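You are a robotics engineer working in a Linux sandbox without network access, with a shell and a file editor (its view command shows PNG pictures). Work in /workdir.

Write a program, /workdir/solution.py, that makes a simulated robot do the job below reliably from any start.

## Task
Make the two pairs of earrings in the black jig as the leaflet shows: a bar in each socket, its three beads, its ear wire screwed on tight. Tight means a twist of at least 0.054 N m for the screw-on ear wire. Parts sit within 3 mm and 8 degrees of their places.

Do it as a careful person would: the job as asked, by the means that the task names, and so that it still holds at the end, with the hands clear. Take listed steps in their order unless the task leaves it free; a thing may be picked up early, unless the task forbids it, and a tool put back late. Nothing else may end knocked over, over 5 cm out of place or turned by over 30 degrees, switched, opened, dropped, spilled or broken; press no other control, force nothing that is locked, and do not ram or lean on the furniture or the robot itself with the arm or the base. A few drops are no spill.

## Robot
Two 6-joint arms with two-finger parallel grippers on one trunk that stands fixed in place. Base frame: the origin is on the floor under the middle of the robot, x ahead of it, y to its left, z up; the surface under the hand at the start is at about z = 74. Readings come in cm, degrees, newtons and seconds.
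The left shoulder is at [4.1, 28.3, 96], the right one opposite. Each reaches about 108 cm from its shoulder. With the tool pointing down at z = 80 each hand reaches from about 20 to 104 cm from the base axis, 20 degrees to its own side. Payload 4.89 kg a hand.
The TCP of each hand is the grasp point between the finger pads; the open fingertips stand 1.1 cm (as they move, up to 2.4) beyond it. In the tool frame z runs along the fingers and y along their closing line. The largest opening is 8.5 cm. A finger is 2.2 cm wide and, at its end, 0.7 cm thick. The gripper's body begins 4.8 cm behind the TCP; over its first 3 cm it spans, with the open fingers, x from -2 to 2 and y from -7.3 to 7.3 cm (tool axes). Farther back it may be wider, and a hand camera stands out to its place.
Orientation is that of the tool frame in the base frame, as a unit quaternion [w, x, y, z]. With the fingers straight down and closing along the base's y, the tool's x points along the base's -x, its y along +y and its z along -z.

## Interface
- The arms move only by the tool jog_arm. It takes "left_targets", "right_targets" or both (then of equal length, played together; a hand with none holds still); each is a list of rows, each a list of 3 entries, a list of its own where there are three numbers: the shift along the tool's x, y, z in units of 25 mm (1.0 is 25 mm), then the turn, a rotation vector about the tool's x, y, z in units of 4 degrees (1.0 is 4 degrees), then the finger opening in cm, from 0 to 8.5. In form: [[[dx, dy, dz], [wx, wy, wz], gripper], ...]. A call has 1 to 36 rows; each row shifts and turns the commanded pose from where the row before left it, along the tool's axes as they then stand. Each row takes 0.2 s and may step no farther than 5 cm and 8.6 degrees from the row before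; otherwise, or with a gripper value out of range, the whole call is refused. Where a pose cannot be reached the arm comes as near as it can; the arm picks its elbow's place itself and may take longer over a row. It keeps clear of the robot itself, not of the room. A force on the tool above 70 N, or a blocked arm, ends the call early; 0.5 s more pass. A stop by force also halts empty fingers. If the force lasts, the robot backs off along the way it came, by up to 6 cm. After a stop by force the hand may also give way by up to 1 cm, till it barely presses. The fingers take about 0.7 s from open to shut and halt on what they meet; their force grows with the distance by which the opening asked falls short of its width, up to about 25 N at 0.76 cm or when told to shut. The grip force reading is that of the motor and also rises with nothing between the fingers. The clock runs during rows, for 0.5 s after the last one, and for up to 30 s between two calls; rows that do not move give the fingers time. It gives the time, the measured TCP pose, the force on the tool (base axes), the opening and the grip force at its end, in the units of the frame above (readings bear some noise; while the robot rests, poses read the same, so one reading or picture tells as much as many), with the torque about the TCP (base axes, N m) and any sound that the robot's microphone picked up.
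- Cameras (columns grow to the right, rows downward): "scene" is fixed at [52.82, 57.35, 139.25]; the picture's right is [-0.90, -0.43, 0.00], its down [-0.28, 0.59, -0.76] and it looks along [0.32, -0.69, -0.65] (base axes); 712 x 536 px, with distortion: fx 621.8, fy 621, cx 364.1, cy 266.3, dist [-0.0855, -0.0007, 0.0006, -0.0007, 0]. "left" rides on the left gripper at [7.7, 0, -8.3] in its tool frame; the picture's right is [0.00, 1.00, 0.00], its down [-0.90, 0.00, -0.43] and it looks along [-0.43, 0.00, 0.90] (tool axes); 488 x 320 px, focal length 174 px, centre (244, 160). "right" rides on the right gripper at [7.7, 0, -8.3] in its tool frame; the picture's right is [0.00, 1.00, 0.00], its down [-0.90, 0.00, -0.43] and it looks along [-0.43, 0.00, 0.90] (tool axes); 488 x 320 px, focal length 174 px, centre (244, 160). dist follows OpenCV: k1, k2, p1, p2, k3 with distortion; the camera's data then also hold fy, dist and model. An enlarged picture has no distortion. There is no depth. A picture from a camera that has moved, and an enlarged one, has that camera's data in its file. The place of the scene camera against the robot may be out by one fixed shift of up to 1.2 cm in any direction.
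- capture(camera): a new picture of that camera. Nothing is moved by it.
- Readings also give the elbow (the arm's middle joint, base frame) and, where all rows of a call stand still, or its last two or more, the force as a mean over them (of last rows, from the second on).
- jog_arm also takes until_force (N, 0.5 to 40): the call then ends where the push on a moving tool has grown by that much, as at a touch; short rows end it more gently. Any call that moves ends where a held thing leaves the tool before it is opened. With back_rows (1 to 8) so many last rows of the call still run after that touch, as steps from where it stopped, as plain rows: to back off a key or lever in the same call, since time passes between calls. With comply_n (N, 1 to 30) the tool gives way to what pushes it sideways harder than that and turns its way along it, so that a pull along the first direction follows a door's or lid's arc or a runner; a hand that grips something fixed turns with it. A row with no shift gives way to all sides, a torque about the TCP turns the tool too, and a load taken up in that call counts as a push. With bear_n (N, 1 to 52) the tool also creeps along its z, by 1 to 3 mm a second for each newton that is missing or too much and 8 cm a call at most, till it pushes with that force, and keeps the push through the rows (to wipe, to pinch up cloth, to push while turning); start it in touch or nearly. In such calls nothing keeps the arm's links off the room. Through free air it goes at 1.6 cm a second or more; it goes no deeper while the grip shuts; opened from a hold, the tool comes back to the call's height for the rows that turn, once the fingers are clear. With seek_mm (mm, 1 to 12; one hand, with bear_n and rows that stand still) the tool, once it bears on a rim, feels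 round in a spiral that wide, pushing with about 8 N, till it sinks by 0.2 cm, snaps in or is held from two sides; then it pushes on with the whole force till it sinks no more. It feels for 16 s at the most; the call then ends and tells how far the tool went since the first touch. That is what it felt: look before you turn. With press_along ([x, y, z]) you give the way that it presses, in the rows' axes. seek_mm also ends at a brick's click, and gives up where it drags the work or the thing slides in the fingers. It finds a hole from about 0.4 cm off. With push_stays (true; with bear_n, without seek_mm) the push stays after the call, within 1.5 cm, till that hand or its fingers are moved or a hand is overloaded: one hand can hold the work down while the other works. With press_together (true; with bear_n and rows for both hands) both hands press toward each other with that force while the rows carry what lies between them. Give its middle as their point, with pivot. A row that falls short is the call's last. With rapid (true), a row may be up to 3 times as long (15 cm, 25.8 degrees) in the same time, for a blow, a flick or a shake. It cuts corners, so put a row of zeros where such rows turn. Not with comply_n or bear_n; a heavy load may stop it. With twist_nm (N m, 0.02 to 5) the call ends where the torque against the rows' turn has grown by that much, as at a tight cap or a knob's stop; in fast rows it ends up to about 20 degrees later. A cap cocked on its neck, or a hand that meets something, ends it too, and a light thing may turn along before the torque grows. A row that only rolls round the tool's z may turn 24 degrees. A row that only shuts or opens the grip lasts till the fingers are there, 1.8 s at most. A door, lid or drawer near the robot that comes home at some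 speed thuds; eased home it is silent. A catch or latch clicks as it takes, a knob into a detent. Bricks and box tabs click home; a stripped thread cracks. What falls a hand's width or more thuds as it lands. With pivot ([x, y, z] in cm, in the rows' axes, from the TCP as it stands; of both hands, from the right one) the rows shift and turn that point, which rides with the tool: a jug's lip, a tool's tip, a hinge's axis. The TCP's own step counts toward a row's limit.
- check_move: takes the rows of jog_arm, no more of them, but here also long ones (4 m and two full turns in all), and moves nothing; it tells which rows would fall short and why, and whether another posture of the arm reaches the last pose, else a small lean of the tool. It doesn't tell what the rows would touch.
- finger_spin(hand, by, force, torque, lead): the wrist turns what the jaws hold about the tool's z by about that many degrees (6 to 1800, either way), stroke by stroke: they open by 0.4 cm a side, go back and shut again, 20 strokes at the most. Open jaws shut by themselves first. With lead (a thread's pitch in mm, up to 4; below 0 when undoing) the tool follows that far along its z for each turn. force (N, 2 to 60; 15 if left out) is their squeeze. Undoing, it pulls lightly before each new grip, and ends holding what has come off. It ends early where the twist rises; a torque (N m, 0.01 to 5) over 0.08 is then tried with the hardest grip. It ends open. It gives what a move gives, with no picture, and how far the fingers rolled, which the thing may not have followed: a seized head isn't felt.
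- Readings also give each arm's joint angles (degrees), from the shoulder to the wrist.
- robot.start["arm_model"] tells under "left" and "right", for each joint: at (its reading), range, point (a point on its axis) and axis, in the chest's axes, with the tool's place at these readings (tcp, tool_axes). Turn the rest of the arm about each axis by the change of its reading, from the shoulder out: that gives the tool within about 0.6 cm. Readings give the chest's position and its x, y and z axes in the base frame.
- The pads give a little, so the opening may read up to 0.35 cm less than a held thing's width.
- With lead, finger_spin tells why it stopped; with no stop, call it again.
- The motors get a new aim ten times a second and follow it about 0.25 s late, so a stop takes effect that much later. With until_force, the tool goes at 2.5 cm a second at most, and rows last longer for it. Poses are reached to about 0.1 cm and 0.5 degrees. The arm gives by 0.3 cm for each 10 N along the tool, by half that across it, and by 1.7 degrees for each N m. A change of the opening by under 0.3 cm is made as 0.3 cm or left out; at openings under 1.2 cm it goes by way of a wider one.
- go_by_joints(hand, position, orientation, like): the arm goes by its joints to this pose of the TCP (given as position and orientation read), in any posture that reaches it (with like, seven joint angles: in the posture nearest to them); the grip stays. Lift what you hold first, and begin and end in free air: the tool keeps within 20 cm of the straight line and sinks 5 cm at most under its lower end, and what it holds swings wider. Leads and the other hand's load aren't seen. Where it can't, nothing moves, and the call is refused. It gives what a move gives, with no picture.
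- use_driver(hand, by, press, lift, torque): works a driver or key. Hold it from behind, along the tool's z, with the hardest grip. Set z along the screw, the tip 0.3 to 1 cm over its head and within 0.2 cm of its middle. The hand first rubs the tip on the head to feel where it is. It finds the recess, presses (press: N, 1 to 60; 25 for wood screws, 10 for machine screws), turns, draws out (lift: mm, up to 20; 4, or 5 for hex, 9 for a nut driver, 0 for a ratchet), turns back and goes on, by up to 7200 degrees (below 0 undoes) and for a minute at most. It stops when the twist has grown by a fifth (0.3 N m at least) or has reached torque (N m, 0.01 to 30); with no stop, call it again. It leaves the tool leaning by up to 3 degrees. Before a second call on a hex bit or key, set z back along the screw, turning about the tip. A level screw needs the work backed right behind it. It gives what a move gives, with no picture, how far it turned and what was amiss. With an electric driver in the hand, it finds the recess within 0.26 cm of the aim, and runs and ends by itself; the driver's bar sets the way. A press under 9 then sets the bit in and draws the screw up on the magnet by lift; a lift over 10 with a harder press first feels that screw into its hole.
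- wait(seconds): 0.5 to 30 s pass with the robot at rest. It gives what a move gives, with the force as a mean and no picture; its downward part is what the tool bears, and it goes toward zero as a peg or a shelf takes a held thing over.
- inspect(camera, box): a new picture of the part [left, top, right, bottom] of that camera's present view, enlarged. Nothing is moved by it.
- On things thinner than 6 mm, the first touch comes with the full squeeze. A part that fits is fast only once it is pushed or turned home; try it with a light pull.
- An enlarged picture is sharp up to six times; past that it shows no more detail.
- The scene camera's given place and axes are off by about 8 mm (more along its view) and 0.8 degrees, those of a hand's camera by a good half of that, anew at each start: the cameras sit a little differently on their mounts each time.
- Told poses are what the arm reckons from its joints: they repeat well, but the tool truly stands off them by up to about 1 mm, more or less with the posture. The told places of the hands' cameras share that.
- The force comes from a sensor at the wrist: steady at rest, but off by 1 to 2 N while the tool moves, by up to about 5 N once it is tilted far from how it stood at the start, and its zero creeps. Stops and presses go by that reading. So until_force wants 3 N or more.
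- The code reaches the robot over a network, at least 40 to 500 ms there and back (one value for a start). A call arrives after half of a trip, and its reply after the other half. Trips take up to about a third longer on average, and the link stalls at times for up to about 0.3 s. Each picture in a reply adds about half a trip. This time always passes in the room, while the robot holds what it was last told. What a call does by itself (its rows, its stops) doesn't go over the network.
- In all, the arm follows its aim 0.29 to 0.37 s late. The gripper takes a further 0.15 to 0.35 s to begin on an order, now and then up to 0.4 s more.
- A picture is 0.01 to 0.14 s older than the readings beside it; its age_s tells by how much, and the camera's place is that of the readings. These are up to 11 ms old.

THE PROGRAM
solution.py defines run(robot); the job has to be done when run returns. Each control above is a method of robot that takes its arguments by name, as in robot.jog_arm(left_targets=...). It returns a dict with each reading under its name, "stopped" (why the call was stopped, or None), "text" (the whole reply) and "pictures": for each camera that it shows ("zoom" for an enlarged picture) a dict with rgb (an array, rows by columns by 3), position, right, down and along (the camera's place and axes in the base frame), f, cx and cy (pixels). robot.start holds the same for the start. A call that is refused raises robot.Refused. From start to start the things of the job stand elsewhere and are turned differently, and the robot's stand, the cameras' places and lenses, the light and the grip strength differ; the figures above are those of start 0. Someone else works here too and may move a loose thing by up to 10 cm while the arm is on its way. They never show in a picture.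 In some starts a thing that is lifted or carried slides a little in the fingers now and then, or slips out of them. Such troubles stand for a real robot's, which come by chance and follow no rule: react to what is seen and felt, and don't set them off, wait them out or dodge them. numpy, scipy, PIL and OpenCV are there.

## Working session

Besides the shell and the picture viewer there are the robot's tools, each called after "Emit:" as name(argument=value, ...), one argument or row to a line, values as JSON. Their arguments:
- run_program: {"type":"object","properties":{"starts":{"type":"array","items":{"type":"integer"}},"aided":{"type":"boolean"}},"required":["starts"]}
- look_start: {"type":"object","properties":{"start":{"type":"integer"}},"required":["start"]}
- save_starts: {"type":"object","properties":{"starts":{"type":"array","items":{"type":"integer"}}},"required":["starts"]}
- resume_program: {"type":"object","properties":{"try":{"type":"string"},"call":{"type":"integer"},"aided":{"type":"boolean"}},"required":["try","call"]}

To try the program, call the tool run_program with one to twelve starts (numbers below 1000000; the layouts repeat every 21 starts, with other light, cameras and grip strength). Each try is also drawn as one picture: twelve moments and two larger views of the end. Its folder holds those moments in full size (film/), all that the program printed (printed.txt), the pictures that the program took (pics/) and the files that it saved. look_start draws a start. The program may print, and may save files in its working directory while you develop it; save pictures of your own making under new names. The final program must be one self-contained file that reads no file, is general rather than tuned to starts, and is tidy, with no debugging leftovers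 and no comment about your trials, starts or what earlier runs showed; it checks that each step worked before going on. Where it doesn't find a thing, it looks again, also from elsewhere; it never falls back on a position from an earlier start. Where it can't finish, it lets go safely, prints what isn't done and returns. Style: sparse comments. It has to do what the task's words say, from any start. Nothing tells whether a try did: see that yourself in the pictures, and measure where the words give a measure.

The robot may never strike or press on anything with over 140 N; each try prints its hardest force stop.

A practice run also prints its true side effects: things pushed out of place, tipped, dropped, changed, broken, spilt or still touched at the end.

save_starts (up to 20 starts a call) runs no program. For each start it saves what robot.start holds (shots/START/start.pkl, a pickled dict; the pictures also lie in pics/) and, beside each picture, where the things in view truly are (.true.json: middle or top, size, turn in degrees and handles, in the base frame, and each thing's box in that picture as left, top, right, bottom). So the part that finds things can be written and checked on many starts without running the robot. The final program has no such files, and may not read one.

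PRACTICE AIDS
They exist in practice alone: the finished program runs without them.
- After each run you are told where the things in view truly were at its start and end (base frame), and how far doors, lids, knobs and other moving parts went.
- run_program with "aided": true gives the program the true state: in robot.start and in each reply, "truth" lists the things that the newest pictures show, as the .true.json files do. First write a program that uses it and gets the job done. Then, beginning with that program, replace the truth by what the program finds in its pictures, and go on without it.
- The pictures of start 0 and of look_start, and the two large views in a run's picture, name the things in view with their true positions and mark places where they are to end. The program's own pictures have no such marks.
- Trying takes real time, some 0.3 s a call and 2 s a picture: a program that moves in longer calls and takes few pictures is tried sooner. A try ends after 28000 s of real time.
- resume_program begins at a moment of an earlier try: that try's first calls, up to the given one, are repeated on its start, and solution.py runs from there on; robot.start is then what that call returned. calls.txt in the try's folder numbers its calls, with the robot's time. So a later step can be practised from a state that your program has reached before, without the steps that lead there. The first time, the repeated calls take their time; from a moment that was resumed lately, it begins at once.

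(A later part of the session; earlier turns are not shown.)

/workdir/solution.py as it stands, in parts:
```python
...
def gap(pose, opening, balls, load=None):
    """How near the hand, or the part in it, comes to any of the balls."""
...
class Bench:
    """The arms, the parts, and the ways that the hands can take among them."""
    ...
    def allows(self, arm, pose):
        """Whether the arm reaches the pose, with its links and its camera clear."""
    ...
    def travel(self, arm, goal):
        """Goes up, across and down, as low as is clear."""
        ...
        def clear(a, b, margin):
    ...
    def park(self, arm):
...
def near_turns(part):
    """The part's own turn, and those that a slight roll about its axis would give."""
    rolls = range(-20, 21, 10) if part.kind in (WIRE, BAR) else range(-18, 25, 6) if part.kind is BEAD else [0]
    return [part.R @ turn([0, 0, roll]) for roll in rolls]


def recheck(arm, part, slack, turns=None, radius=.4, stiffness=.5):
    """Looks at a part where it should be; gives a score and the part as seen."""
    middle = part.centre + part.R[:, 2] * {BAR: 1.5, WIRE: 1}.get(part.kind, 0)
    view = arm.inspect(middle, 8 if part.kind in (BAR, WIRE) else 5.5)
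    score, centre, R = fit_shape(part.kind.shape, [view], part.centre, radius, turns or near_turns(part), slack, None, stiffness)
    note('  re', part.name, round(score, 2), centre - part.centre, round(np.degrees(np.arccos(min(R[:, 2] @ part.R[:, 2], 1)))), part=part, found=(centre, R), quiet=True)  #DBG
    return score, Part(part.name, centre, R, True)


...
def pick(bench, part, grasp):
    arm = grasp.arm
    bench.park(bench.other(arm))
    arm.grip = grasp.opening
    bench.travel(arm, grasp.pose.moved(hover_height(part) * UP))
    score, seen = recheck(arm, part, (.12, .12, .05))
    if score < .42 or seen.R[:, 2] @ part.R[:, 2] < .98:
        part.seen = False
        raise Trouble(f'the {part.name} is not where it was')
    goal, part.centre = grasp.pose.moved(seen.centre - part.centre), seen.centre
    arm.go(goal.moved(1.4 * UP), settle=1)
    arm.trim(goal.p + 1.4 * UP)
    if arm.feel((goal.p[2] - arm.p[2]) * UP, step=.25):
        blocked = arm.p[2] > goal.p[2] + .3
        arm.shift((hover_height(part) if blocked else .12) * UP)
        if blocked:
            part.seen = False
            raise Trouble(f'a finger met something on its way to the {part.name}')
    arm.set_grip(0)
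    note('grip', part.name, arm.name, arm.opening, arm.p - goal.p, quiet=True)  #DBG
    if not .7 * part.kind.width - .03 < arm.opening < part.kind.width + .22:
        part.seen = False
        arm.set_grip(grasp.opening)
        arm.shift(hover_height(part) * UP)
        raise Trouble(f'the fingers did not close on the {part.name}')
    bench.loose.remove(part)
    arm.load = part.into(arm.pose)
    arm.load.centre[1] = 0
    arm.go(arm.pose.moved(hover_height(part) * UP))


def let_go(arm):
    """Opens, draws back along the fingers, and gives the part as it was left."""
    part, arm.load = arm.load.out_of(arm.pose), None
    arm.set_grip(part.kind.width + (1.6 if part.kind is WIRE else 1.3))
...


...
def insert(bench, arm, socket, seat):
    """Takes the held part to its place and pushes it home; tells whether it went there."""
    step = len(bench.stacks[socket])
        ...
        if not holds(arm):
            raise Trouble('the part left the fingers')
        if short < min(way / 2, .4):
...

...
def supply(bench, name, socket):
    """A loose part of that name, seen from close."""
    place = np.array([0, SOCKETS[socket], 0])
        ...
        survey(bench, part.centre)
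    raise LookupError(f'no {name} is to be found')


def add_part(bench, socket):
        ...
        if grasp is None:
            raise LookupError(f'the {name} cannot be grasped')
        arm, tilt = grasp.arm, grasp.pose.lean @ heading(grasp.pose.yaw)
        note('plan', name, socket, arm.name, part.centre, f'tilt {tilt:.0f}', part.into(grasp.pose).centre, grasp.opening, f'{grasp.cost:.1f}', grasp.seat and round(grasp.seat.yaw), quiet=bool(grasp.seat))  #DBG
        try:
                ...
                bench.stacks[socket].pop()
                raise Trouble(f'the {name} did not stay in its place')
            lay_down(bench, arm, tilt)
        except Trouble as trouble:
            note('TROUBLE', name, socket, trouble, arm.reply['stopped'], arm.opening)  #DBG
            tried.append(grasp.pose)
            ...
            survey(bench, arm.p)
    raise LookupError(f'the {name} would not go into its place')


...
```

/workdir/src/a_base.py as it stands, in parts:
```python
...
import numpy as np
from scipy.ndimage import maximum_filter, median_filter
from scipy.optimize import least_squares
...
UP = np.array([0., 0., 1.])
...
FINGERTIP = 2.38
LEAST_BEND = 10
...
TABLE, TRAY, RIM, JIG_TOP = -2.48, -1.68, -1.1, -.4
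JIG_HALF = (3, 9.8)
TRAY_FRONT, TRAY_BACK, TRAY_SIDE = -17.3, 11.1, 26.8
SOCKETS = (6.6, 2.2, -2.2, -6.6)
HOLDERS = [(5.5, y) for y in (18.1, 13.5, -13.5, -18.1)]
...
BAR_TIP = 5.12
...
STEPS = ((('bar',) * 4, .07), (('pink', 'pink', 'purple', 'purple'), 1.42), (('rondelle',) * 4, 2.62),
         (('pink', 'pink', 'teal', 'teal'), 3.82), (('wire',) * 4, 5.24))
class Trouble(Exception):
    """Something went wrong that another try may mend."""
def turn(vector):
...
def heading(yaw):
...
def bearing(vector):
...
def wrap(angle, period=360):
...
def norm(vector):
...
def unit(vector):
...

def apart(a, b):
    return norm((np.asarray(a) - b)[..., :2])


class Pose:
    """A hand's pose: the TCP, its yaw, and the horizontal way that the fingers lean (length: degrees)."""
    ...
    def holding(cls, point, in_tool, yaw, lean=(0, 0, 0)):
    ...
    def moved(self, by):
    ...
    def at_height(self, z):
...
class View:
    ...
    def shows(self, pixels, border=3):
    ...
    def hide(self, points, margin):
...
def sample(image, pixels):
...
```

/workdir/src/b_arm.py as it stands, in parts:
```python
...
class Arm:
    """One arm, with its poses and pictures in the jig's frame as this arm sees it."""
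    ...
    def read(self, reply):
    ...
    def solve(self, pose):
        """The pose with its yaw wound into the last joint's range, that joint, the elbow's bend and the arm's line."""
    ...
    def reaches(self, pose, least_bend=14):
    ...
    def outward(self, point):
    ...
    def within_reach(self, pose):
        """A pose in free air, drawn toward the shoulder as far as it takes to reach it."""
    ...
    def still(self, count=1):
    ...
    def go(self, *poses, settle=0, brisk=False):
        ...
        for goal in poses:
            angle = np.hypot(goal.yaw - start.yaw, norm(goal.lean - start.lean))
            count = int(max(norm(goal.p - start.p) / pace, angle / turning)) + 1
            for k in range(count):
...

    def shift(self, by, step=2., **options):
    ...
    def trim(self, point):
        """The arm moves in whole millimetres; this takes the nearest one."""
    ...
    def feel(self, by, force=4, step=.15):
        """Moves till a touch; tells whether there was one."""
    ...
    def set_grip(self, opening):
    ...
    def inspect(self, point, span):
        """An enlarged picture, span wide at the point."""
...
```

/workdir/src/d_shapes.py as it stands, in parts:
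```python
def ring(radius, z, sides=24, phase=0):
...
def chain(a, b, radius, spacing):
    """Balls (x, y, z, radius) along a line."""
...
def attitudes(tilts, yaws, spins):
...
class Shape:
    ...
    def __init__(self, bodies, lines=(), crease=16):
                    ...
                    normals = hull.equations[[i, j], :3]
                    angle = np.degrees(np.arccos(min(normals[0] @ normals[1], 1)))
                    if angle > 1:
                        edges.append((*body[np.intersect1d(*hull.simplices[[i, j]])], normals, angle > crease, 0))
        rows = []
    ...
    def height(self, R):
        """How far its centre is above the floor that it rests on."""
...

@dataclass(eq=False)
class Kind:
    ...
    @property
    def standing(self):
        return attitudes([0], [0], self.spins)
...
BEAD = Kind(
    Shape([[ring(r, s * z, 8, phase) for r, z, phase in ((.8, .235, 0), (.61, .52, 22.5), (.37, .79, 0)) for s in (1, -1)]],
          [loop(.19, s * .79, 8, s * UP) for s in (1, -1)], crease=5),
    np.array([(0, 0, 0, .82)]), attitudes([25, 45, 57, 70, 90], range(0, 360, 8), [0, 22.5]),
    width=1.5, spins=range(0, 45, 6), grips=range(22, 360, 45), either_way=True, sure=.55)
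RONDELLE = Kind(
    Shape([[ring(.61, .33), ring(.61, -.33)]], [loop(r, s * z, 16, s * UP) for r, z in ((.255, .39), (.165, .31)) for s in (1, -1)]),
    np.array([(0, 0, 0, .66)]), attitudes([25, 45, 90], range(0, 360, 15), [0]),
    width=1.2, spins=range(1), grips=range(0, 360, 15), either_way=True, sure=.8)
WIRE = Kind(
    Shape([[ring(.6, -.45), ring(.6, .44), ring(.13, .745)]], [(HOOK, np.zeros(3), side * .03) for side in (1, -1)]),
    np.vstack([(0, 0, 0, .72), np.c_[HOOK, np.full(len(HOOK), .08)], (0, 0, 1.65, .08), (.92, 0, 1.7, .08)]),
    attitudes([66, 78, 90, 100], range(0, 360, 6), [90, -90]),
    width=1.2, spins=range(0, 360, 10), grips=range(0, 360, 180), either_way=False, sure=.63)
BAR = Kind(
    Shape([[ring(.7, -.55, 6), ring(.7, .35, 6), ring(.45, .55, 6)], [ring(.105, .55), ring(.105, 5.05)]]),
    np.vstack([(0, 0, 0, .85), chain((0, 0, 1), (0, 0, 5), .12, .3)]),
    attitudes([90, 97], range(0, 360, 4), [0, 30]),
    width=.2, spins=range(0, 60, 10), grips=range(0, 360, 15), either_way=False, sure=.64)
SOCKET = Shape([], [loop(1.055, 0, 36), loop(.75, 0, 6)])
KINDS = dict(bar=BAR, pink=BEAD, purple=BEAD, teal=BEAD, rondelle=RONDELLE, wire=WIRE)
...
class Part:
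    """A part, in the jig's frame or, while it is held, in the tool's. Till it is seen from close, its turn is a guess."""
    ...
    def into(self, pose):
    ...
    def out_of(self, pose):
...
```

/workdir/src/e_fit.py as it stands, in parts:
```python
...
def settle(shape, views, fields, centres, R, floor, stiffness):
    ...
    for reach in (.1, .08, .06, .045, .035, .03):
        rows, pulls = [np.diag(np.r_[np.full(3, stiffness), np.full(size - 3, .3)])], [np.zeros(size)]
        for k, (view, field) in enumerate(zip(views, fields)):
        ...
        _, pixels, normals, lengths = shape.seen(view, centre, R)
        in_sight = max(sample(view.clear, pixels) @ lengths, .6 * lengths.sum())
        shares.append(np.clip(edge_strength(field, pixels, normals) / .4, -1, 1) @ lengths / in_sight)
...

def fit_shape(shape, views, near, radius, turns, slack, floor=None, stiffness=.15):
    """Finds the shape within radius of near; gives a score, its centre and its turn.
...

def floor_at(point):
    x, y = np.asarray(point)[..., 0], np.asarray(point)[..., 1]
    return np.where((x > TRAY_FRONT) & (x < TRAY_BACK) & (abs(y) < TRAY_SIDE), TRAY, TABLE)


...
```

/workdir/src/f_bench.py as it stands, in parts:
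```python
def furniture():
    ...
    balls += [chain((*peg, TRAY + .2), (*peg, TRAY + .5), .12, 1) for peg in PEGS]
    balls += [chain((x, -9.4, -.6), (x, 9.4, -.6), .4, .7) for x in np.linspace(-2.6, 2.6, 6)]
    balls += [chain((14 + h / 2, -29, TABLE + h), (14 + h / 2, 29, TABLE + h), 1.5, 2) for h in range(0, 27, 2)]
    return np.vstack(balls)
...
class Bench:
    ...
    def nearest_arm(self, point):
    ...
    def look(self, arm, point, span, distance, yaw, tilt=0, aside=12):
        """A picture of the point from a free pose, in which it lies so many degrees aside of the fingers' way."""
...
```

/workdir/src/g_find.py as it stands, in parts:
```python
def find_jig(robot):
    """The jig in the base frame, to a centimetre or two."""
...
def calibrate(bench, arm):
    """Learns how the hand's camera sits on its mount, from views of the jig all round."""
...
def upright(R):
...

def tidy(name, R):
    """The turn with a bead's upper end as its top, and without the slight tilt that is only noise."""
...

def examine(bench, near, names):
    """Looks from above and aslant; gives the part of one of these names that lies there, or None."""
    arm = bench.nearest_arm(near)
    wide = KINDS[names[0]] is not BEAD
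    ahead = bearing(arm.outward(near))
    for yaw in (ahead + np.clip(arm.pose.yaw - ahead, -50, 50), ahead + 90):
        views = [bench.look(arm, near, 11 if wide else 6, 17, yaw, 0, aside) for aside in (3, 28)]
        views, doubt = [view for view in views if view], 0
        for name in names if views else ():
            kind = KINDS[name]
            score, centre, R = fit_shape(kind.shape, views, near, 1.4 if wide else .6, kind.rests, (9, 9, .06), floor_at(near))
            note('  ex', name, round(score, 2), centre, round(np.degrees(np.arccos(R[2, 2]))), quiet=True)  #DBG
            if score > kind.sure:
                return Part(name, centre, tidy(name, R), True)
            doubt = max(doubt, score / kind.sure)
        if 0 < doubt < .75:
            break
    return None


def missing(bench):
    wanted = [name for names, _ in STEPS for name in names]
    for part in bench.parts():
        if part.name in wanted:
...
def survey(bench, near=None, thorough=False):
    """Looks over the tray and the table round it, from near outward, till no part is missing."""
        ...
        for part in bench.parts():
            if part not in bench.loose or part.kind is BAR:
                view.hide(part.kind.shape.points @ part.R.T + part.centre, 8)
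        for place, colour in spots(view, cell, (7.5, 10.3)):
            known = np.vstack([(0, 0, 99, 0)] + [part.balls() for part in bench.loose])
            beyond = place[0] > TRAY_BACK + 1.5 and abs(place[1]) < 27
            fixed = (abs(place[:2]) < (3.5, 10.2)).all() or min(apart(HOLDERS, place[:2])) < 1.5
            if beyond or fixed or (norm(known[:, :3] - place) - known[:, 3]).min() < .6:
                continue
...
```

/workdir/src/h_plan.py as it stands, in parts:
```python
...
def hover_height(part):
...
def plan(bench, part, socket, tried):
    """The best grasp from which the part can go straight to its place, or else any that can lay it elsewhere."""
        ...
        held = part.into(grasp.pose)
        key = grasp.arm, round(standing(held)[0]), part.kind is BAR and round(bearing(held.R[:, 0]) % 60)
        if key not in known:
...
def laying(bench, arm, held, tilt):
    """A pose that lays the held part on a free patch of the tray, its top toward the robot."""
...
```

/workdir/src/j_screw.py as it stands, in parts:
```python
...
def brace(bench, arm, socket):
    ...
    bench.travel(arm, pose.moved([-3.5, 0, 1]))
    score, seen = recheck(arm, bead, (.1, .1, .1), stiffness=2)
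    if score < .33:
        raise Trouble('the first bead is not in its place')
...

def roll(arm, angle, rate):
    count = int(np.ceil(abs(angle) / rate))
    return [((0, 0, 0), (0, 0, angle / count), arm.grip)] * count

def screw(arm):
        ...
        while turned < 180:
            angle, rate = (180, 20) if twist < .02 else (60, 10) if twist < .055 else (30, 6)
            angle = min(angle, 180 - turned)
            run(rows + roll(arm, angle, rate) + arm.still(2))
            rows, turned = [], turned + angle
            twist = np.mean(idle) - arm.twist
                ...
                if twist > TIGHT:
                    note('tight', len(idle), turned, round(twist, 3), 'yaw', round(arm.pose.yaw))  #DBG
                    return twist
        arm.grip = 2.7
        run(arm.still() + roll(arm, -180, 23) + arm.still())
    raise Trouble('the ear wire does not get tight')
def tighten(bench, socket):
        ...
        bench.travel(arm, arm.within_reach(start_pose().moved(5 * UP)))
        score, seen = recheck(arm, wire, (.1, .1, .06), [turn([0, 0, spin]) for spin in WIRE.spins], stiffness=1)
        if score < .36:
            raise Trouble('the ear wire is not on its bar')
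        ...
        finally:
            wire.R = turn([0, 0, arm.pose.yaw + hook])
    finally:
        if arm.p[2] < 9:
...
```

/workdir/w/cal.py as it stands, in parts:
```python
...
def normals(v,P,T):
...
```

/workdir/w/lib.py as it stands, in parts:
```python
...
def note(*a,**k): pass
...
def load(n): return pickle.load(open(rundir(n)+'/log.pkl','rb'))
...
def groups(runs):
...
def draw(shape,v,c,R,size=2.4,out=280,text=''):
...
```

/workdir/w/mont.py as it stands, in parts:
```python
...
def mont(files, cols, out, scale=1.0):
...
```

```bash
cd /workdir && cat > w/ed.py <<'E'
def sub(f,a,b,n=1):
    p='/workdir/src/'+f; s=open(p).read(); assert s.count(a)>=1,(f,a); open(p,'w').write(s.replace(a,b) if n==0 else s.replace(a,b,n))
E
python3 - <<'E'
exec(open('/workdir/w/ed.py').read())
sub('e_fit.py',"""    return np.where((x > TRAY_FRONT) & (x < TRAY_BACK) & (abs(y) < TRAY_SIDE), TRAY, TABLE)
""","""    on_tray = (x > TRAY_FRONT) & (x < TRAY_BACK) & (abs(y) < TRAY_SIDE)
    return np.select([(abs(x) < JIG_HALF[0]) & (abs(y) < JIG_HALF[1]), on_tray], [JIG_TOP, TRAY], TABLE)
""")
sub('f_bench.py',"""    balls += [chain((x, -9.4, -.6), (x, 9.4, -.6), .4, .7) for x in np.linspace(-2.6, 2.6, 6)]
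""","""    balls += [chain((x, -9.4, JIG_TOP - .4), (x, 9.4, JIG_TOP - .4), .4, .7) for x in np.linspace(-2.6, 2.6, 6)]
    balls += [np.c_[ring(.85, -.2, 12) + (0, y, 0), np.full(12, .22)] for y in SOCKETS]
""")
sub('e_fit.py',"""def floor_at(point):""","""def fit_part(kind, views, near, radius, slack, floor, expected, others, margin):
    \"\"\"Fits a part with the expected tilt, unless one of the other turns suits the pictures better by the margin.\"\"\"
    axis = expected[0][:, 2]
    found = fit_shape(kind.shape, views, near, radius, expected, slack, floor, 8 * np.eye(3) - 7.85 * np.outer(axis, axis))
    if others:
        other = fit_shape(kind.shape, views, near, radius, others, slack, floor, .15 * np.eye(3))
        if other[0] > found[0] + margin:
            return other
    return found


def floor_at(point):""")
sub('e_fit.py',"rows, pulls = [np.diag(np.r_[np.full(3, stiffness), np.full(size - 3, .3)])], [np.zeros(size)]","rows, pulls = [block_diag(stiffness, .3 * np.eye(size - 3))], [np.zeros(size)]")
sub('e_fit.py',"slack, floor=None, stiffness=.15):","slack, floor, stiffness):")
sub('a_base.py',"from scipy.ndimage","from scipy.linalg import block_diag\nfrom scipy.ndimage")
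s=open('/workdir/src/g_find.py').read()
a=s.index('def tidy('); b=s.index('def missing(')
s=s[:a]+'''def examine(bench, near, names):
    """Looks from above and aslant; gives the part of one of these names that lies there, or None."""
    arm = bench.nearest_arm(near)
    wide = KINDS[names[0]] is not BEAD
    ahead = bearing(arm.outward(near))
    floors = set(floor_at(near + ring(.8, 0, 4)))
    for yaw in (ahead + np.clip(arm.pose.yaw - ahead, -50, 50), ahead + 90):
        views = [bench.look(arm, near, 11 if wide else 6, 17, yaw, 0, aside) for aside in (3, 28)]
        views, doubt = [view for view in views if view], 0
        for name in names if views else ():
            kind = KINDS[name]
            score, centre, R = max((fit_part(kind, views, near, 1.4 if wide else .8, (9, 9, .06), floor, kind.standing, kind.lying, .09)
                                    for floor in floors), key=lambda found: found[0])
            note('  ex', name, round(score, 2), centre, round(np.degrees(np.arccos(R[2, 2]))), quiet=True)  #DBG
            if score > kind.sure:
                return Part(name, centre, R @ turn([180 * (kind.either_way and R[2, 2] < 0), 0, 0]), True)
            doubt = max(doubt, score / kind.sure)
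        if 0 < doubt < .75:
            break
    return None


'''+s[b:]
open('/workdir/src/g_find.py','w').write(s)
E
cat > w/t_ex.py <<'E'
exec(open('/workdir/w/lib.py').read())
G=groups([24,(25,11),(25,12),(25,13)])
for g in G:
    vs=g['views'][:2]; th=g['thing']; near=np.array(g['spot'][0],float); col=g['spot'][2]
    out=[]
    for name in (['rondelle','bar','wire'] if col in('silver',None) else [col]):
        k=KINDS[name]; fl=float(floor_at(near))
        a=fit_part(k,vs,near,1.4 if k is not BEAD else .8,(9,9,.06),fl,k.standing,[],0)
        b=fit_shape(k.shape,vs,near,1.4 if k is not BEAD else .8,k.lying,(9,9,.06),fl,.15*np.eye(3))
        out.append(f'{name} {a[0]:.2f}/{b[0]:.2f}@{np.degrees(np.arccos(b[2][2,2])):.0f}')
    print(g['run'],len(g['views']),th and (th['name'][-14:],th['tilt']),*out)
E
time python3 w/t_ex.py
```

```text
24 2 ('ky pink bicone', 0) pink 0.74/0.46@44
24 2 ('ilver rondelle', 0) rondelle 0.96/0.88@20 bar 0.39/0.36@97 wire 0.49/0.42@104
24 2 ('ilver rondelle', 0) rondelle 0.90/0.78@23 bar 0.35/0.36@96 wire 0.53/0.40@99
24 2 ('ky pink bicone', 0) pink 0.77/0.48@76
24 4 ('ky pink bicone', 55) pink 0.29/0.80@54
(25, 11) 3 None rondelle 0.39/0.62@88 bar 0.28/0.39@89 wire 0.45/0.77@87
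(25, 11) 3 None rondelle 0.43/0.67@90 bar 0.25/0.52@90 wire 0.43/0.73@87
(25, 11) 3 ('earring bar', 0) bar 0.76/0.38@99
(25, 11) 2 ('ky pink bicone', 0) pink 0.75/0.47@91
(25, 11) 4 ('ky pink bicone', 90) pink 0.36/0.77@90
(25, 11) 2 ('ilver rondelle', 0) rondelle 0.96/0.92@6 bar 0.35/0.28@97 wire 0.57/0.39@80
(25, 11) 2 ('ky teal bicone', 0) teal 0.72/0.47@43
(25, 11) 3 None rondelle 0.52/0.68@91 bar 0.22/0.45@90 wire 0.40/0.88@88
(25, 11) 2 ('ilver rondelle', 0) rondelle 0.94/0.90@6 bar 0.31/0.42@92 wire 0.57/0.50@100
(25, 11) 2 ('ilver rondelle', 0) rondelle 0.96/0.91@11 bar 0.29/0.39@93 wire 0.56/0.45@99
(25, 11) 3 None rondelle 0.60/0.56@48 bar 0.47/0.25@98 wire 0.71/0.31@89
(25, 11) 2 ('ilver rondelle', 0) rondelle 0.96/0.92@7 bar 0.35/0.35@88 wire 0.55/0.37@79
(25, 11) 3 ('earring bar', 0) bar 0.77/0.34@99
(25, 11) 3 None rondelle 0.58/0.62@90 bar 0.40/0.27@89 wire 0.74/0.32@105
(25, 11) 2 ('ilver rondelle', 0) rondelle 0.96/0.91@13 bar 0.36/0.43@90 wire 0.55/0.36@100
(25, 11) 3 None rondelle 0.38/0.67@88 bar 0.26/0.37@90 wire 0.43/0.83@90
(25, 11) 3 None rondelle 0.27/0.68@92 bar 0.19/0.49@96 wire 0.41/0.49@68
(25, 11) 2 ('ky teal bicone', 0) teal 0.71/0.48@45
(25, 12) 3 None rondelle 0.49/0.68@93 bar 0.19/0.45@97 wire 0.50/0.84@92
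(25, 12) 3 None rondelle 0.45/0.51@93 bar 0.23/0.46@93 wire 0.40/0.79@87
(25, 12) 2 ('ilver rondelle', 0) rondelle 0.93/0.85@15 bar 0.36/0.31@94 wire 0.56/0.36@92
(25, 12) 3 ('earring bar', 0) bar 0.84/0.35@98
(25, 12) 2 ('ky pink bicone', 0) pink 0.74/0.51@46
(25, 12) 2 ('ilver rondelle', 0) rondelle 0.90/0.84@10 bar 0.34/0.27@96 wire 0.50/0.35@91
(25, 12) 2 ('ilver rondelle', 0) rondelle 0.92/0.85@21 bar 0.38/0.31@90 wire 0.53/0.37@102
(25, 12) 2 ('ky pink bicone', 0) pink 0.73/0.48@75
(25, 12) 2 ('ilver rondelle', 0) rondelle 0.87/0.85@14 bar 0.36/0.48@103 wire 0.51/0.49@91
(25, 12) 3 None rondelle 0.35/0.66@86 bar 0.24/0.42@95 wire 0.45/0.81@91
(25, 12) 4 (' purple bicone', 5) purple 0.67/0.49@47
(25, 12) 3 ('earring bar', 0) bar 0.73/0.58@99
(25, 12) 3 None rondelle 0.42/0.53@86 bar 0.22/0.33@88 wire 0.35/0.78@89
(25, 12) 2 ('ky teal bicone', 0) teal 0.75/0.51@85
(25, 13) 2 ('ky pink bicone', 0) pink 0.71/0.50@45
(25, 13) 3 ('earring bar', 0) bar 0.80/0.40@98
(25, 13) 4 ('ky teal bicone', 125) teal 0.30/0.79@54
(25, 13) 3 None rondelle 0.52/0.63@84 bar 0.22/0.47@90 wire 0.41/0.73@62
(25, 13) 3 None rondelle 0.41/0.51@42 bar 0.23/0.42@89 wire 0.35/0.70@68
(25, 13) 2 ('ky pink bicone', 0) pink 0.77/0.52@45
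(25, 13) 3 None rondelle 0.47/0.78@92 bar 0.27/0.37@84 wire 0.44/0.81@86
(25, 13) 3 None rondelle 0.54/0.68@92 bar 0.20/0.62@92 wire 0.43/0.89@89
(25, 13) 3 None rondelle 0.42/0.70@89 bar 0.27/0.44@91 wire 0.45/0.60@86
(25, 13) 2 ('ilver rondelle', 0) rondelle 0.93/0.88@11 bar 0.36/0.29@90 wire 0.52/0.33@100
(25, 13) 2 ('ilver rondelle', 0) rondelle 0.96/0.97@2 bar 0.28/0.47@89 wire 0.60/0.50@95
(25, 13) 2 ('ilver rondelle', 0) rondelle 0.93/0.90@10 bar 0.38/0.36@90 wire 0.53/0.40@94
(25, 13) 2 ('ilver rondelle', 0) rondelle 0.95/0.91@7 bar 0.35/0.38@99 wire 0.54/0.36@100
(25, 13) 2 ('ilver rondelle', 0) rondelle 0.94/0.88@11 bar 0.36/0.40@89 wire 0.52/0.33@91
(25, 13) 3 ('earring bar', 0) bar 0.77/0.36@98
(25, 13) 3 None rondelle 0.52/0.50@25 bar 0.75/0.39@98 wire 0.59/0.37@103
(25, 13) 2 (' purple bicone', 0) purple 0.74/0.47@45
real	1m53.966s
user	2m4.667s
sys	0m4.997s
```

```bash
cd /workdir && cat > w/t_ex2.py <<'E'
exec(open('/workdir/w/lib.py').read())
G=groups([(25,11),(25,13)]); ims=[]
for g in G:
    if g['thing'] is not None: continue
    vs=g['views'][:2]; near=np.array(g['spot'][0],float); k=WIRE; fl=float(floor_at(near))
    s,c,R=fit_part(k,vs,near,1.4,(9,9,.06),fl,k.standing,k.lying,.09)
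    print(g['run'],round(s,2),near,c,fl)
    if s<.72: ims+=[draw(k.shape,v,c,R,6,330,f'{s:.2f}') for v in vs]
mont(ims,4,'/workdir/w/m1.png')
E
time python3 w/t_ex2.py
```

```text
(25, 11) 0.77 [-7.   23.2  -1.08] [-6.5  22.66 -1.13] -1.68
(25, 11) 0.73 [-6.   22.6  -1.08] [-6.5  22.64 -1.11] -1.68
(25, 11) 0.88 [-12.9   -5.    -1.08] [-12.69  -4.5   -1.12] -1.68
(25, 11) 0.71 [  0.1  -17.7   -1.08] [  0.47 -18.13  -1.23] -1.68
(25, 11) 0.74 [  0.7  -18.7   -1.08] [  0.47 -18.13  -1.23] -1.68
(25, 11) 0.83 [-12.7  -24.1   -1.08] [-12.86 -24.14  -1.12] -1.68
(25, 11) 0.41 [ 13.1  -24.5   -1.88] [ 14.73 -25.1   -2.04] -2.48
(25, 13) 0.73 [-18.7    8.1   -1.88] [-18.45   7.59  -1.77] -2.48
(25, 13) 0.7 [-17.8    7.3   -1.88] [-18.55   7.63  -1.68] -2.48
(25, 13) 0.81 [-10.6   -2.9   -1.08] [-10.32  -2.4   -1.12] -1.68
(25, 13) 0.89 [-18.1   -6.2   -1.88] [-18.29  -6.09  -1.91] -2.48
(25, 13) 0.6 [-9.6  -6.2  -1.08] [-10.25  -6.16  -1.12] -1.68
(25, 13) 0.59 [  6.4  -18.8   -1.08] [  5.49 -18.09  -1.13] -1.68
real	0m16.376s
user	0m17.966s
sys	0m1.092s
```

View /workdir/w/m1.png

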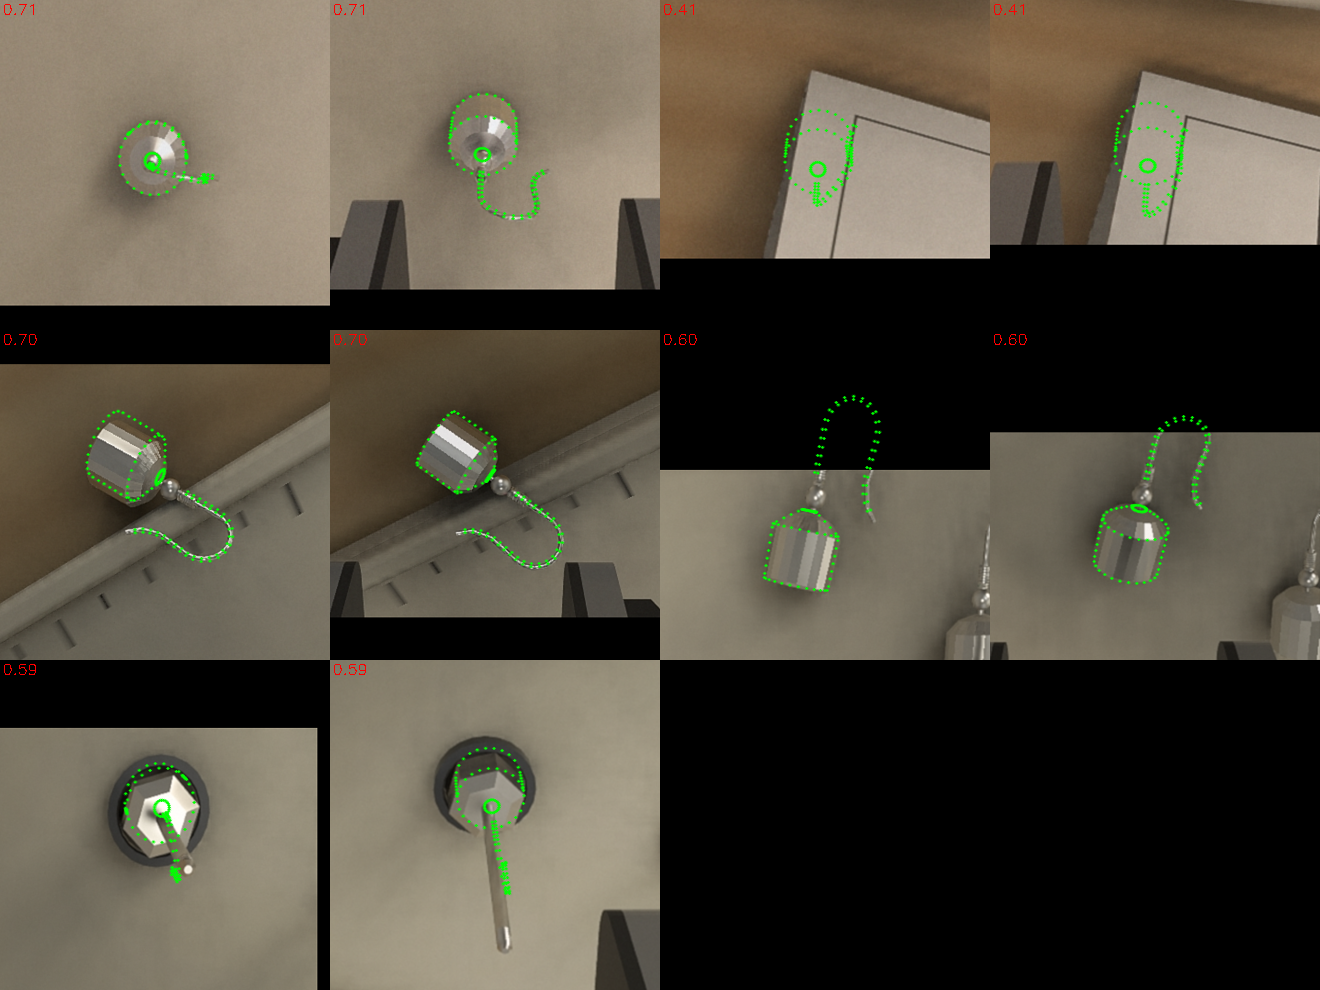

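```bash
cd /workdir && python3 - <<'E'
exec(open('/workdir/w/ed.py').read())
sub('e_fit.py',"in_sight = max(sample(view.clear, pixels) @ lengths,","in_sight = max((sample(view.clear, pixels) * view.shows(pixels, 0)) @ lengths,")
sub('g_find.py',"""            if part not in bench.loose or part.kind is BAR:
                view.hide(part.kind.shape.points @ part.R.T + part.centre, 8)
""","""            if part not in bench.loose or part.kind is BAR:
                view.hide(part.kind.shape.points @ part.R.T + part.centre, 8)
        for y in SOCKETS:
            view.hide(np.vstack([ring(1.1, 0), ring(1.1, JIG_TOP)]) + (0, y, 0), 2)
""")
sub('g_find.py',"""            fixed = (abs(place[:2]) < (3.5, 10.2)).all() or min(apart(HOLDERS, place[:2])) < 1.5
""","""            fixed = (abs(place[:2]) < (3.5, 10.2)).all() and not thorough or min(apart(HOLDERS, place[:2])) < 1.5
""")
s=open('/workdir/src/h_plan.py').read()
a=s.index('def standing('); b=s.index('@dataclass')
s=s[:a]+'''def top_up(held):
    """A held bead with the end that faces the hand counted as its top."""
    return Part(held.name, held.centre, held.R @ turn([180 * (held.kind.either_way and held.R[2, 2] > 0), 0, 0]))


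def erecting(held, point, yaw):
    """The pose in which the held part stands upright at the point."""
    axis = Pose(point, yaw).R @ held.R[:, 2]
    return Pose.holding(point, held.centre, yaw, unit(axis * [1, 1, 0]) * angle(axis, UP))


def place_of(step, socket):
    return np.array([0, SOCKETS[socket], STEPS[step][1]])


def slide(step):
    """How far a part goes down from where it meets the socket, or the bar's tip."""
    return (.55 if step == 0 else BAR_TIP + KINDS[STEPS[step][0][0]].shape.height(np.eye(3))) - STEPS[step][1]


def crowding(room):
    return 5 * max(.55 - room, 0)


def placing(bench, arm, held, socket, near_yaw=None):
    """The best pose in which the held part sits in its place, as (cost, pose); None if there is none."""
    step, held = len(bench.stacks[socket]), top_up(held)
    seat, balls = place_of(step, socket), bench.balls(bench.stacks[socket])
    level = erecting(held, seat, 0)
    if norm(level.lean) > 58:
        return None
    # The bar's hexagon has to match the socket's, and the first bead's flats face along the row for the hand that will hold it.
    phase, period = ((0, 60), (22.5, 45), (0, 15))[min(step, 2)]
    first = phase - bearing(held.out_of(level).R[:, 0])
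    best = None
    for yaw in first + np.arange(0, 360, period):
        pose = erecting(held, seat, yaw)
        if bench.allows(arm, pose) and arm.reaches(pose.moved((slide(step) + .9) * UP), LEAST_BEND - 3):
            pose, roll, bend, _ = arm.solve(pose)
            room = gap(pose, held.kind.width + 1.4, balls)
            cost = crowding(room) + abs(roll) / 400 + max(20 - bend, 0) / 15 + (norm(level.lean) / 45) ** 2 + max(-level.lean[0], 0) / 90
            cost += 0 if near_yaw is None else abs(pose.yaw - near_yaw) / 20
            if room > .2 and (best is None or cost < best[0]):
                best = cost, pose
    return best


'''+s[b:]
s=s.replace("key = grasp.arm, round(standing(held)[0]), part.kind is BAR and round(bearing(held.R[:, 0]) % 60)","key = grasp.arm, *np.round(top_up(held).R[:, 2], 1), part.kind is BAR and round(bearing(held.R[:, 0]) % 60 / 4)")
open('/workdir/src/h_plan.py','w').write(s)
sub('a_base.py',"def apart(","""def angle(a, b):
    return np.degrees(np.arccos(np.clip(a @ b, -1, 1)))


def apart(""")
sub('b_arm.py',"""            angle = np.hypot(goal.yaw - start.yaw, norm(goal.lean - start.lean))
            count = int(max(norm(goal.p - start.p) / pace, angle / turning)) + 1""","""            swing = np.hypot(goal.yaw - start.yaw, norm(goal.lean - start.lean))
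            count = int(max(norm(goal.p - start.p) / pace, swing / turning)) + 1""")
sub('d_shapes.py',"""                    angle = np.degrees(np.arccos(min(normals[0] @ normals[1], 1)))
                    if angle > 1:
                        edges.append((*body[np.intersect1d(*hull.simplices[[i, j]])], normals, angle > crease, 0))""","""                    if angle(*normals) > 1:
                        edges.append((*body[np.intersect1d(*hull.simplices[[i, j]])], normals, angle(*normals) > crease, 0))""")
E
cat > src/i_handle.py <<'E'


def near_turns(part):
    """The part's own turn, and those that a slight roll about its axis would give."""
    rolls = range(-20, 21, 10) if part.kind in (WIRE, BAR) else range(-18, 25, 6) if part.kind is BEAD else [0]
    return [part.R @ turn([0, 0, roll]) for roll in rolls]


def span(part):
    """The middle and the width of a picture that shows the whole part."""
    return part.centre + part.R[:, 2] * {BAR: 1.5, WIRE: 1}.get(part.kind, 0), 8 if part.kind in (BAR, WIRE) else 5.5


def recheck(arm, part, turns=None, others=(), radius=.4, view=None):
    """Looks at a part where it should be; gives a score and the part as seen."""
    view = view or arm.inspect(*span(part))
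    score, centre, R = fit_part(part.kind, [view], part.centre, radius, (.12, .12, .06), None, turns or near_turns(part), others, .06)
    note('  re', part.name, round(score, 2), centre - part.centre, round(angle(R[:, 2], part.R[:, 2])), part=(part.name, part.centre, part.R), found=(centre, R), quiet=True)  #DBG
    return score, Part(part.name, centre, R, True)


def holds(arm):
    return arm.opening > .55 * arm.load.kind.width


def review_load(arm):
    """Sees how the part lies in the fingers, where it may have been cocked or have slid; tells whether it is there."""
    part = arm.load.out_of(arm.pose)
    cocks = (-10, 0, 10) if part.kind in (RONDELLE, BEAD) else (0,)
    others = [turn(arm.R @ [cock, pitch, 0]) @ R for cock, pitch, R in product(cocks, range(-32, 33, 8), near_turns(part))]
    score, seen = recheck(arm, part, others=others, radius=.9)
    note('held', round(score, 2), seen.into(arm.pose).centre - arm.load.centre, np.degrees(seen.into(arm.pose).R[:2, 2] - arm.load.R[:2, 2]), quiet=True)  #DBG
    if score > .42:
        arm.load = seen.into(arm.pose)
    return score > .42


def pick(bench, part, grasp):
    arm = grasp.arm
    bench.park(bench.other(arm))
    arm.grip = grasp.opening
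    bench.travel(arm, grasp.pose.moved(hover_height(part) * UP))
    score, seen = recheck(arm, part)
    part.seen = False
    if score < .8 * part.kind.sure:
        raise Trouble(f'the {part.name} is not where it was')
    goal, part.centre = grasp.pose.moved(seen.centre - part.centre), seen.centre
    arm.go(goal.moved(1.4 * UP), settle=1)
    arm.trim(goal.p + 1.4 * UP)
    if arm.feel((goal.p[2] - arm.p[2]) * UP, step=.25):
        blocked = arm.p[2] > goal.p[2] + .3
        arm.shift((hover_height(part) if blocked else .12) * UP)
        if blocked:
            raise Trouble(f'a finger met something on its way to the {part.name}')
    arm.set_grip(0)
    note('grip', part.name, arm.name, arm.opening, arm.p - goal.p, quiet=True)  #DBG
    if not .7 * part.kind.width - .03 < arm.opening < part.kind.width + .22:
        arm.set_grip(grasp.opening)
        arm.shift(hover_height(part) * UP)
        raise Trouble(f'the fingers did not close on the {part.name}')
    bench.loose.remove(part)
    arm.load = part.into(arm.pose)
    arm.load.centre[1] = 0
    arm.go(arm.pose.moved(hover_height(part) * UP))


def let_go(arm):
    """Opens, draws back along the fingers, and gives the part as it was left."""
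    part, arm.load = arm.load.out_of(arm.pose), None
    arm.set_grip(part.kind.width + (1.6 if part.kind is WIRE else 1.3))
    back = arm.pose.moved(-1.5 * arm.R[:, 2])
    top = max(part.balls()[:, 2].max(), BAR_TIP if (abs(part.centre[:2]) < JIG_HALF).all() else TABLE)
    arm.go(back, arm.within_reach(back.at_height(max(back.p[2] + .5, top + FINGERTIP + .7))), settle=1)
    return part


def lay_down(bench, arm, tilt):
    pose = laying(bench, arm, arm.load, tilt)
    bench.travel(arm, pose.moved(2.5 * UP))
    arm.shift(-1.5 * UP)
    arm.feel(-1.5 * UP)
    bench.loose.append(let_go(arm))


def sight_target(bench, arm, socket):
    """A score, and how far from its due place this camera sees the socket or the top of its stack."""
    stack, mouth = bench.stacks[socket], np.array([0, SOCKETS[socket], 0])
    if stack:
        score, seen = recheck(arm, stack[-1])
        return score, seen.centre - stack[-1].centre
    score, centre, _ = fit_shape(SOCKET, [arm.inspect(mouth, 5.5)], mouth, .4, [np.eye(3)], (.12, .12, .06), None, 8 * np.eye(3))
    note('  socket', round(score, 2), centre - mouth, quiet=True)  #DBG
    return score, centre - mouth


def push_home(arm, seat, way):
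    """Lowers the held part gently, and more firmly once it is on the bar; tells whether it may be let go."""
    touched = arm.feel(-1.1 * UP, 4, .08)
    for force, step in ((7, .25), (14, .1)):
        short = arm.p[2] - seat.p[2]
        note('  push', touched, round(short, 2), arm.force, quiet=True)  #DBG
        if .3 < short < way - .35:
            touched = arm.feel(-(short + .5) * UP, force, step)
    short = arm.p[2] - seat.p[2]
    note('push', arm.load.name, touched, round(short, 2), (arm.p - seat.p)[:2], arm.force, quiet=touched and abs(short) < .2)  #DBG
    if not holds(arm):
        raise Trouble('the part left the fingers')
    if touched and abs(short) < min(way / 2, .3):
        return True
    if short > way - .35:
        return False
    place = arm.load.out_of(seat).centre
    return review_load(arm) and apart(arm.load.out_of(arm.pose).centre, place) < .3


def insert(bench, arm, socket, seat):
    """Takes the held part to its place and pushes it home; tells whether it went there."""
    step = len(bench.stacks[socket])
    way = slide(step)
    for ahead, aside in ((0, 0), (1, 0), (-1, 0), (0, 1), (0, -1), (1.7, 0), (-1.7, 0)):
        if apart(arm.p, seat.p) < 1 and arm.p[2] < seat.p[2] + way + 1:
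            arm.shift((seat.p[2] + way + .9 - arm.p[2]) * UP)
        else:
            bench.travel(arm, seat.moved((way + .9) * UP))
        found = review_load(arm) and placing(bench, arm, arm.load, socket, arm.pose.yaw)
        score, offset = sight_target(bench, arm, socket)
        if score < .4 or not found:
            return False
        seat = found[1].moved(offset)
        nudge = (.07 if step == 0 else .12) * (ahead * heading(seat.yaw) + aside * heading(seat.yaw + 90))
        start = seat.moved(nudge + (way + .3) * UP)
        arm.go(*[start.moved(.6 * UP)] * (angle(start.R[:, 2], arm.R[:, 2]) > 4), start, settle=1)
        arm.trim(start.p)
        if push_home(arm, seat, way):
            part = let_go(arm)
            bench.stacks[socket].append(Part(part.name, place_of(step, socket), upright(part.R)))
            return True
    arm.shift((seat.p[2] + way + .9 - arm.p[2]) * UP)
    return False


def confirm(bench, arm, socket):
    """Checks that the stack's top part sits in its place, from another side too if in doubt; else takes it off the list."""
    top = bench.stacks[socket][-1]
    askew = attitudes([10, 20], range(0, 360, 45), top.kind.spins[::2]) if top.kind is BAR else ()
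    for yaw in (None, 0, 60, -60):
        view = arm.inspect(*span(top)) if yaw is None else bench.look(arm, *span(top), 17, yaw, 25, 10)
        if view:
            score, seen = recheck(arm, top, top.kind.standing, askew, view=view)
            if score > .78 * top.kind.sure and norm(seen.centre - top.centre) < .25 and seen.R[2, 2] > .99:
                top.R = upright(seen.R)
                return True
    bench.stacks[socket].pop()
    return False


def supply(bench, name, socket):
    """A loose part of that name, seen from close."""
    place = np.array([0, SOCKETS[socket], 0])
    for _ in range(6):
        if name not in [part.name for part in bench.loose]:
            survey(bench, place, thorough=True)
        choice = [part for part in bench.loose if part.name == name]
        if not choice:
            break
        part = min(choice, key=lambda part: norm(part.centre - place - (0, 3 * place[1], 0)))
        if part.seen:
            return part
        found = examine(bench, part.centre, [name])
        bench.loose.remove(part)
        if found and all(apart(found.centre, other.centre) > .7 for other in bench.loose):
            bench.loose.append(found)
            return found
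        note('not there', name, part.centre)  #DBG
        survey(bench, part.centre)
    raise LookupError(f'no {name} is to be found')


def add_part(bench, socket):
    name, tried = STEPS[len(bench.stacks[socket])][0][socket], []
    for _ in range(8):
        part = supply(bench, name, socket)
        grasp = plan(bench, part, socket, tried)
        if grasp is None:
            raise LookupError(f'the {name} cannot be grasped')
        arm, tilt = grasp.arm, grasp.pose.lean @ heading(grasp.pose.yaw)
        note('plan', name, socket, arm.name, part.centre, f'lies {angle(part.R[:, 2], UP):.0f} tilt {tilt:.0f}', part.into(grasp.pose).centre, grasp.opening, f'{grasp.cost:.1f}', grasp.seat and (round(grasp.seat.yaw), round(norm(grasp.seat.lean))), 't', arm.reply['time_s'], quiet=bool(grasp.seat))  #DBG
        try:
            pick(bench, part, grasp)
            if grasp.seat and insert(bench, arm, socket, grasp.seat):
                if confirm(bench, arm, socket):
                    return
                raise Trouble(f'the {name} did not stay in its place')
            note('LAY DOWN', name, socket)  #DBG
            lay_down(bench, arm, tilt)
        except Trouble as trouble:
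            note('TROUBLE', name, socket, trouble, arm.reply['stopped'], arm.opening)  #DBG
            tried.append(grasp.pose)
            if arm.load:
                arm.set_grip(0)
                if holds(arm):
                    lay_down(bench, arm, tilt)
            arm.load = None
            survey(bench, arm.p)
    raise LookupError(f'the {name} would not go into its place')
E
python3 - <<'E'
exec(open('/workdir/w/ed.py').read())
sub('j_screw.py',"""    score, seen = recheck(arm, bead, (.1, .1, .1), stiffness=2)
    if score < .33:""","""    score, seen = recheck(arm, bead)
    if score < .35:""")
sub('j_screw.py',"score, seen = recheck(arm, wire, (.1, .1, .06), [turn([0, 0, spin]) for spin in WIRE.spins], stiffness=1)\n        if score < .36:","score, seen = recheck(arm, wire, WIRE.standing)\n        if score < .42:")
sub('j_screw.py',"""def roll(arm, angle, rate):
    count = int(np.ceil(abs(angle) / rate))
    return [((0, 0, 0), (0, 0, angle / count), arm.grip)] * count""","""def rolling(arm, by, rate):
    count = int(np.ceil(abs(by) / rate))
    return [((0, 0, 0), (0, 0, by / count), arm.grip)] * count""")
sub('j_screw.py',"""            angle, rate = (180, 20) if twist < .02 else (60, 10) if twist < .055 else (30, 6)
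            angle = min(angle, 180 - turned)
            run(rows + roll(arm, angle, rate) + arm.still(2))
            rows, turned = [], turned + angle""","""            by, rate = (180, 20) if twist < .02 else (60, 10) if twist < .055 else (30, 6)
            by = min(by, 180 - turned)
            run(rows + rolling(arm, by, rate) + arm.still(2))
            rows, turned = [], turned + by""")
sub('j_screw.py',"roll(arm, -180, 23)","rolling(arm, -180, 23)")
sub('j_screw.py',"note('tight', len(idle), turned, round(twist, 3), 'yaw', round(arm.pose.yaw))","note('tight', len(idle), turned, round(twist, 3), 'yaw', round(arm.pose.yaw), 't', arm.reply['time_s'])")
sub('j_screw.py',"""            wire.R = turn([0, 0, arm.pose.yaw + hook])
""","""            note('hook', round(bearing(wire.R[:, 0])), '->', round(wrap(arm.pose.yaw + hook)))  #DBG
            wire.R = turn([0, 0, arm.pose.yaw + hook])
""")
s=open('/workdir/src/j_screw.py').read()
s+='''

def add_wire(bench, socket):
    for _ in range(4):
        if len(bench.stacks[socket]) < len(STEPS):
            add_part(bench, socket)
        try:
            return tighten(bench, socket)
        except Trouble as trouble:
            note('TROUBLE tighten', socket, trouble)  #DBG
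            confirm(bench, bench.nearest_arm(np.zeros(3)), socket)
    raise LookupError('the ear wire could not be tightened')
'''
open('/workdir/src/j_screw.py','w').write(s)
open('/workdir/src/k_run.py','w').write('''

def withdraw(bench):
    """Lays down what is still held and takes both hands clear."""
    for arm in sorted(bench.arms, key=lambda arm: -arm.p[2]):
        try:
            if arm.load:
                lay_down(bench, arm, 0)
            bench.park(arm)
        except (Trouble, arm.robot.Refused):
            arm.set_grip(3)
            arm.shift(-8 * arm.R[:, 2], until_force=10)


def run(robot):
    jobs, bench = list(product(range(len(STEPS)), range(len(SOCKETS)))), None
    jobs = [job for job in jobs if job[1] in ONLY]  #DBG
    try:
        jig = find_jig(robot)
        bench = Bench([Arm(robot, name, jig) for name in ('left', 'right')])
        for arm in bench.arms:
            arm.grip = 3
        for arm in bench.arms:
            calibrate(bench, arm)
        survey(bench)
        note('survey', 'missing', missing(bench), 't', bench.arms[0].reply['time_s'])  #DBG
        while jobs:
            step, socket = jobs[0]
            (add_wire if STEPS[step][0][socket] == 'wire' else add_part)(bench, socket)
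            jobs.pop(0)
    except (Trouble, LookupError, robot.Refused) as trouble:
        note(_tb.format_exc()[-700:])  #DBG
        print(f'Stopped because {trouble}. Not done:',
              ', '.join(f'{STEPS[step][0][socket]} (step {step + 1}, socket {socket + 1})' for step, socket in jobs))
    if bench:
        withdraw(bench)
''')
open('/workdir/build.py','w').write('''import sys,glob,os
src=''.join(open(f).read() for f in sorted(glob.glob('/workdir/src/*.py')))
if len(sys.argv)==1:
    src=''.join(l for l in src.splitlines(True) if '#DBG' not in l)
else:
    src+='\\nONLY = %s\\n'%os.environ.get('ONLY','(0,1,2,3)')
for extra in sys.argv[1:]:
    src+=open(f'/workdir/dev/{extra}.py').read()
open('/workdir/solution.py','w').write(src)
compile(src,'solution.py','exec')
print(len(src.splitlines()),'lines')
''')
sub('j_screw.py',"        except Trouble as trouble:\n            note('TROUBLE tighten', socket, trouble)  #DBG","        except Trouble:\n            note('TROUBLE tighten', socket, _tb.format_exc()[-120:])  #DBG")
sub('i_handle.py',"        except Trouble as trouble:\n            note('TROUBLE', name, socket, trouble,","        except Trouble:\n            note('TROUBLE', name, socket, _tb.format_exc().splitlines()[-1],")
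E
ONLY='(1,)' python3 build.py wrap; python3 -m pyflakes solution.py 2>/dev/null | head; grep -n "mouth(\|standing(\|tidy(" solution.py
```

```text
1360 lines
458:    def standing(self):
```

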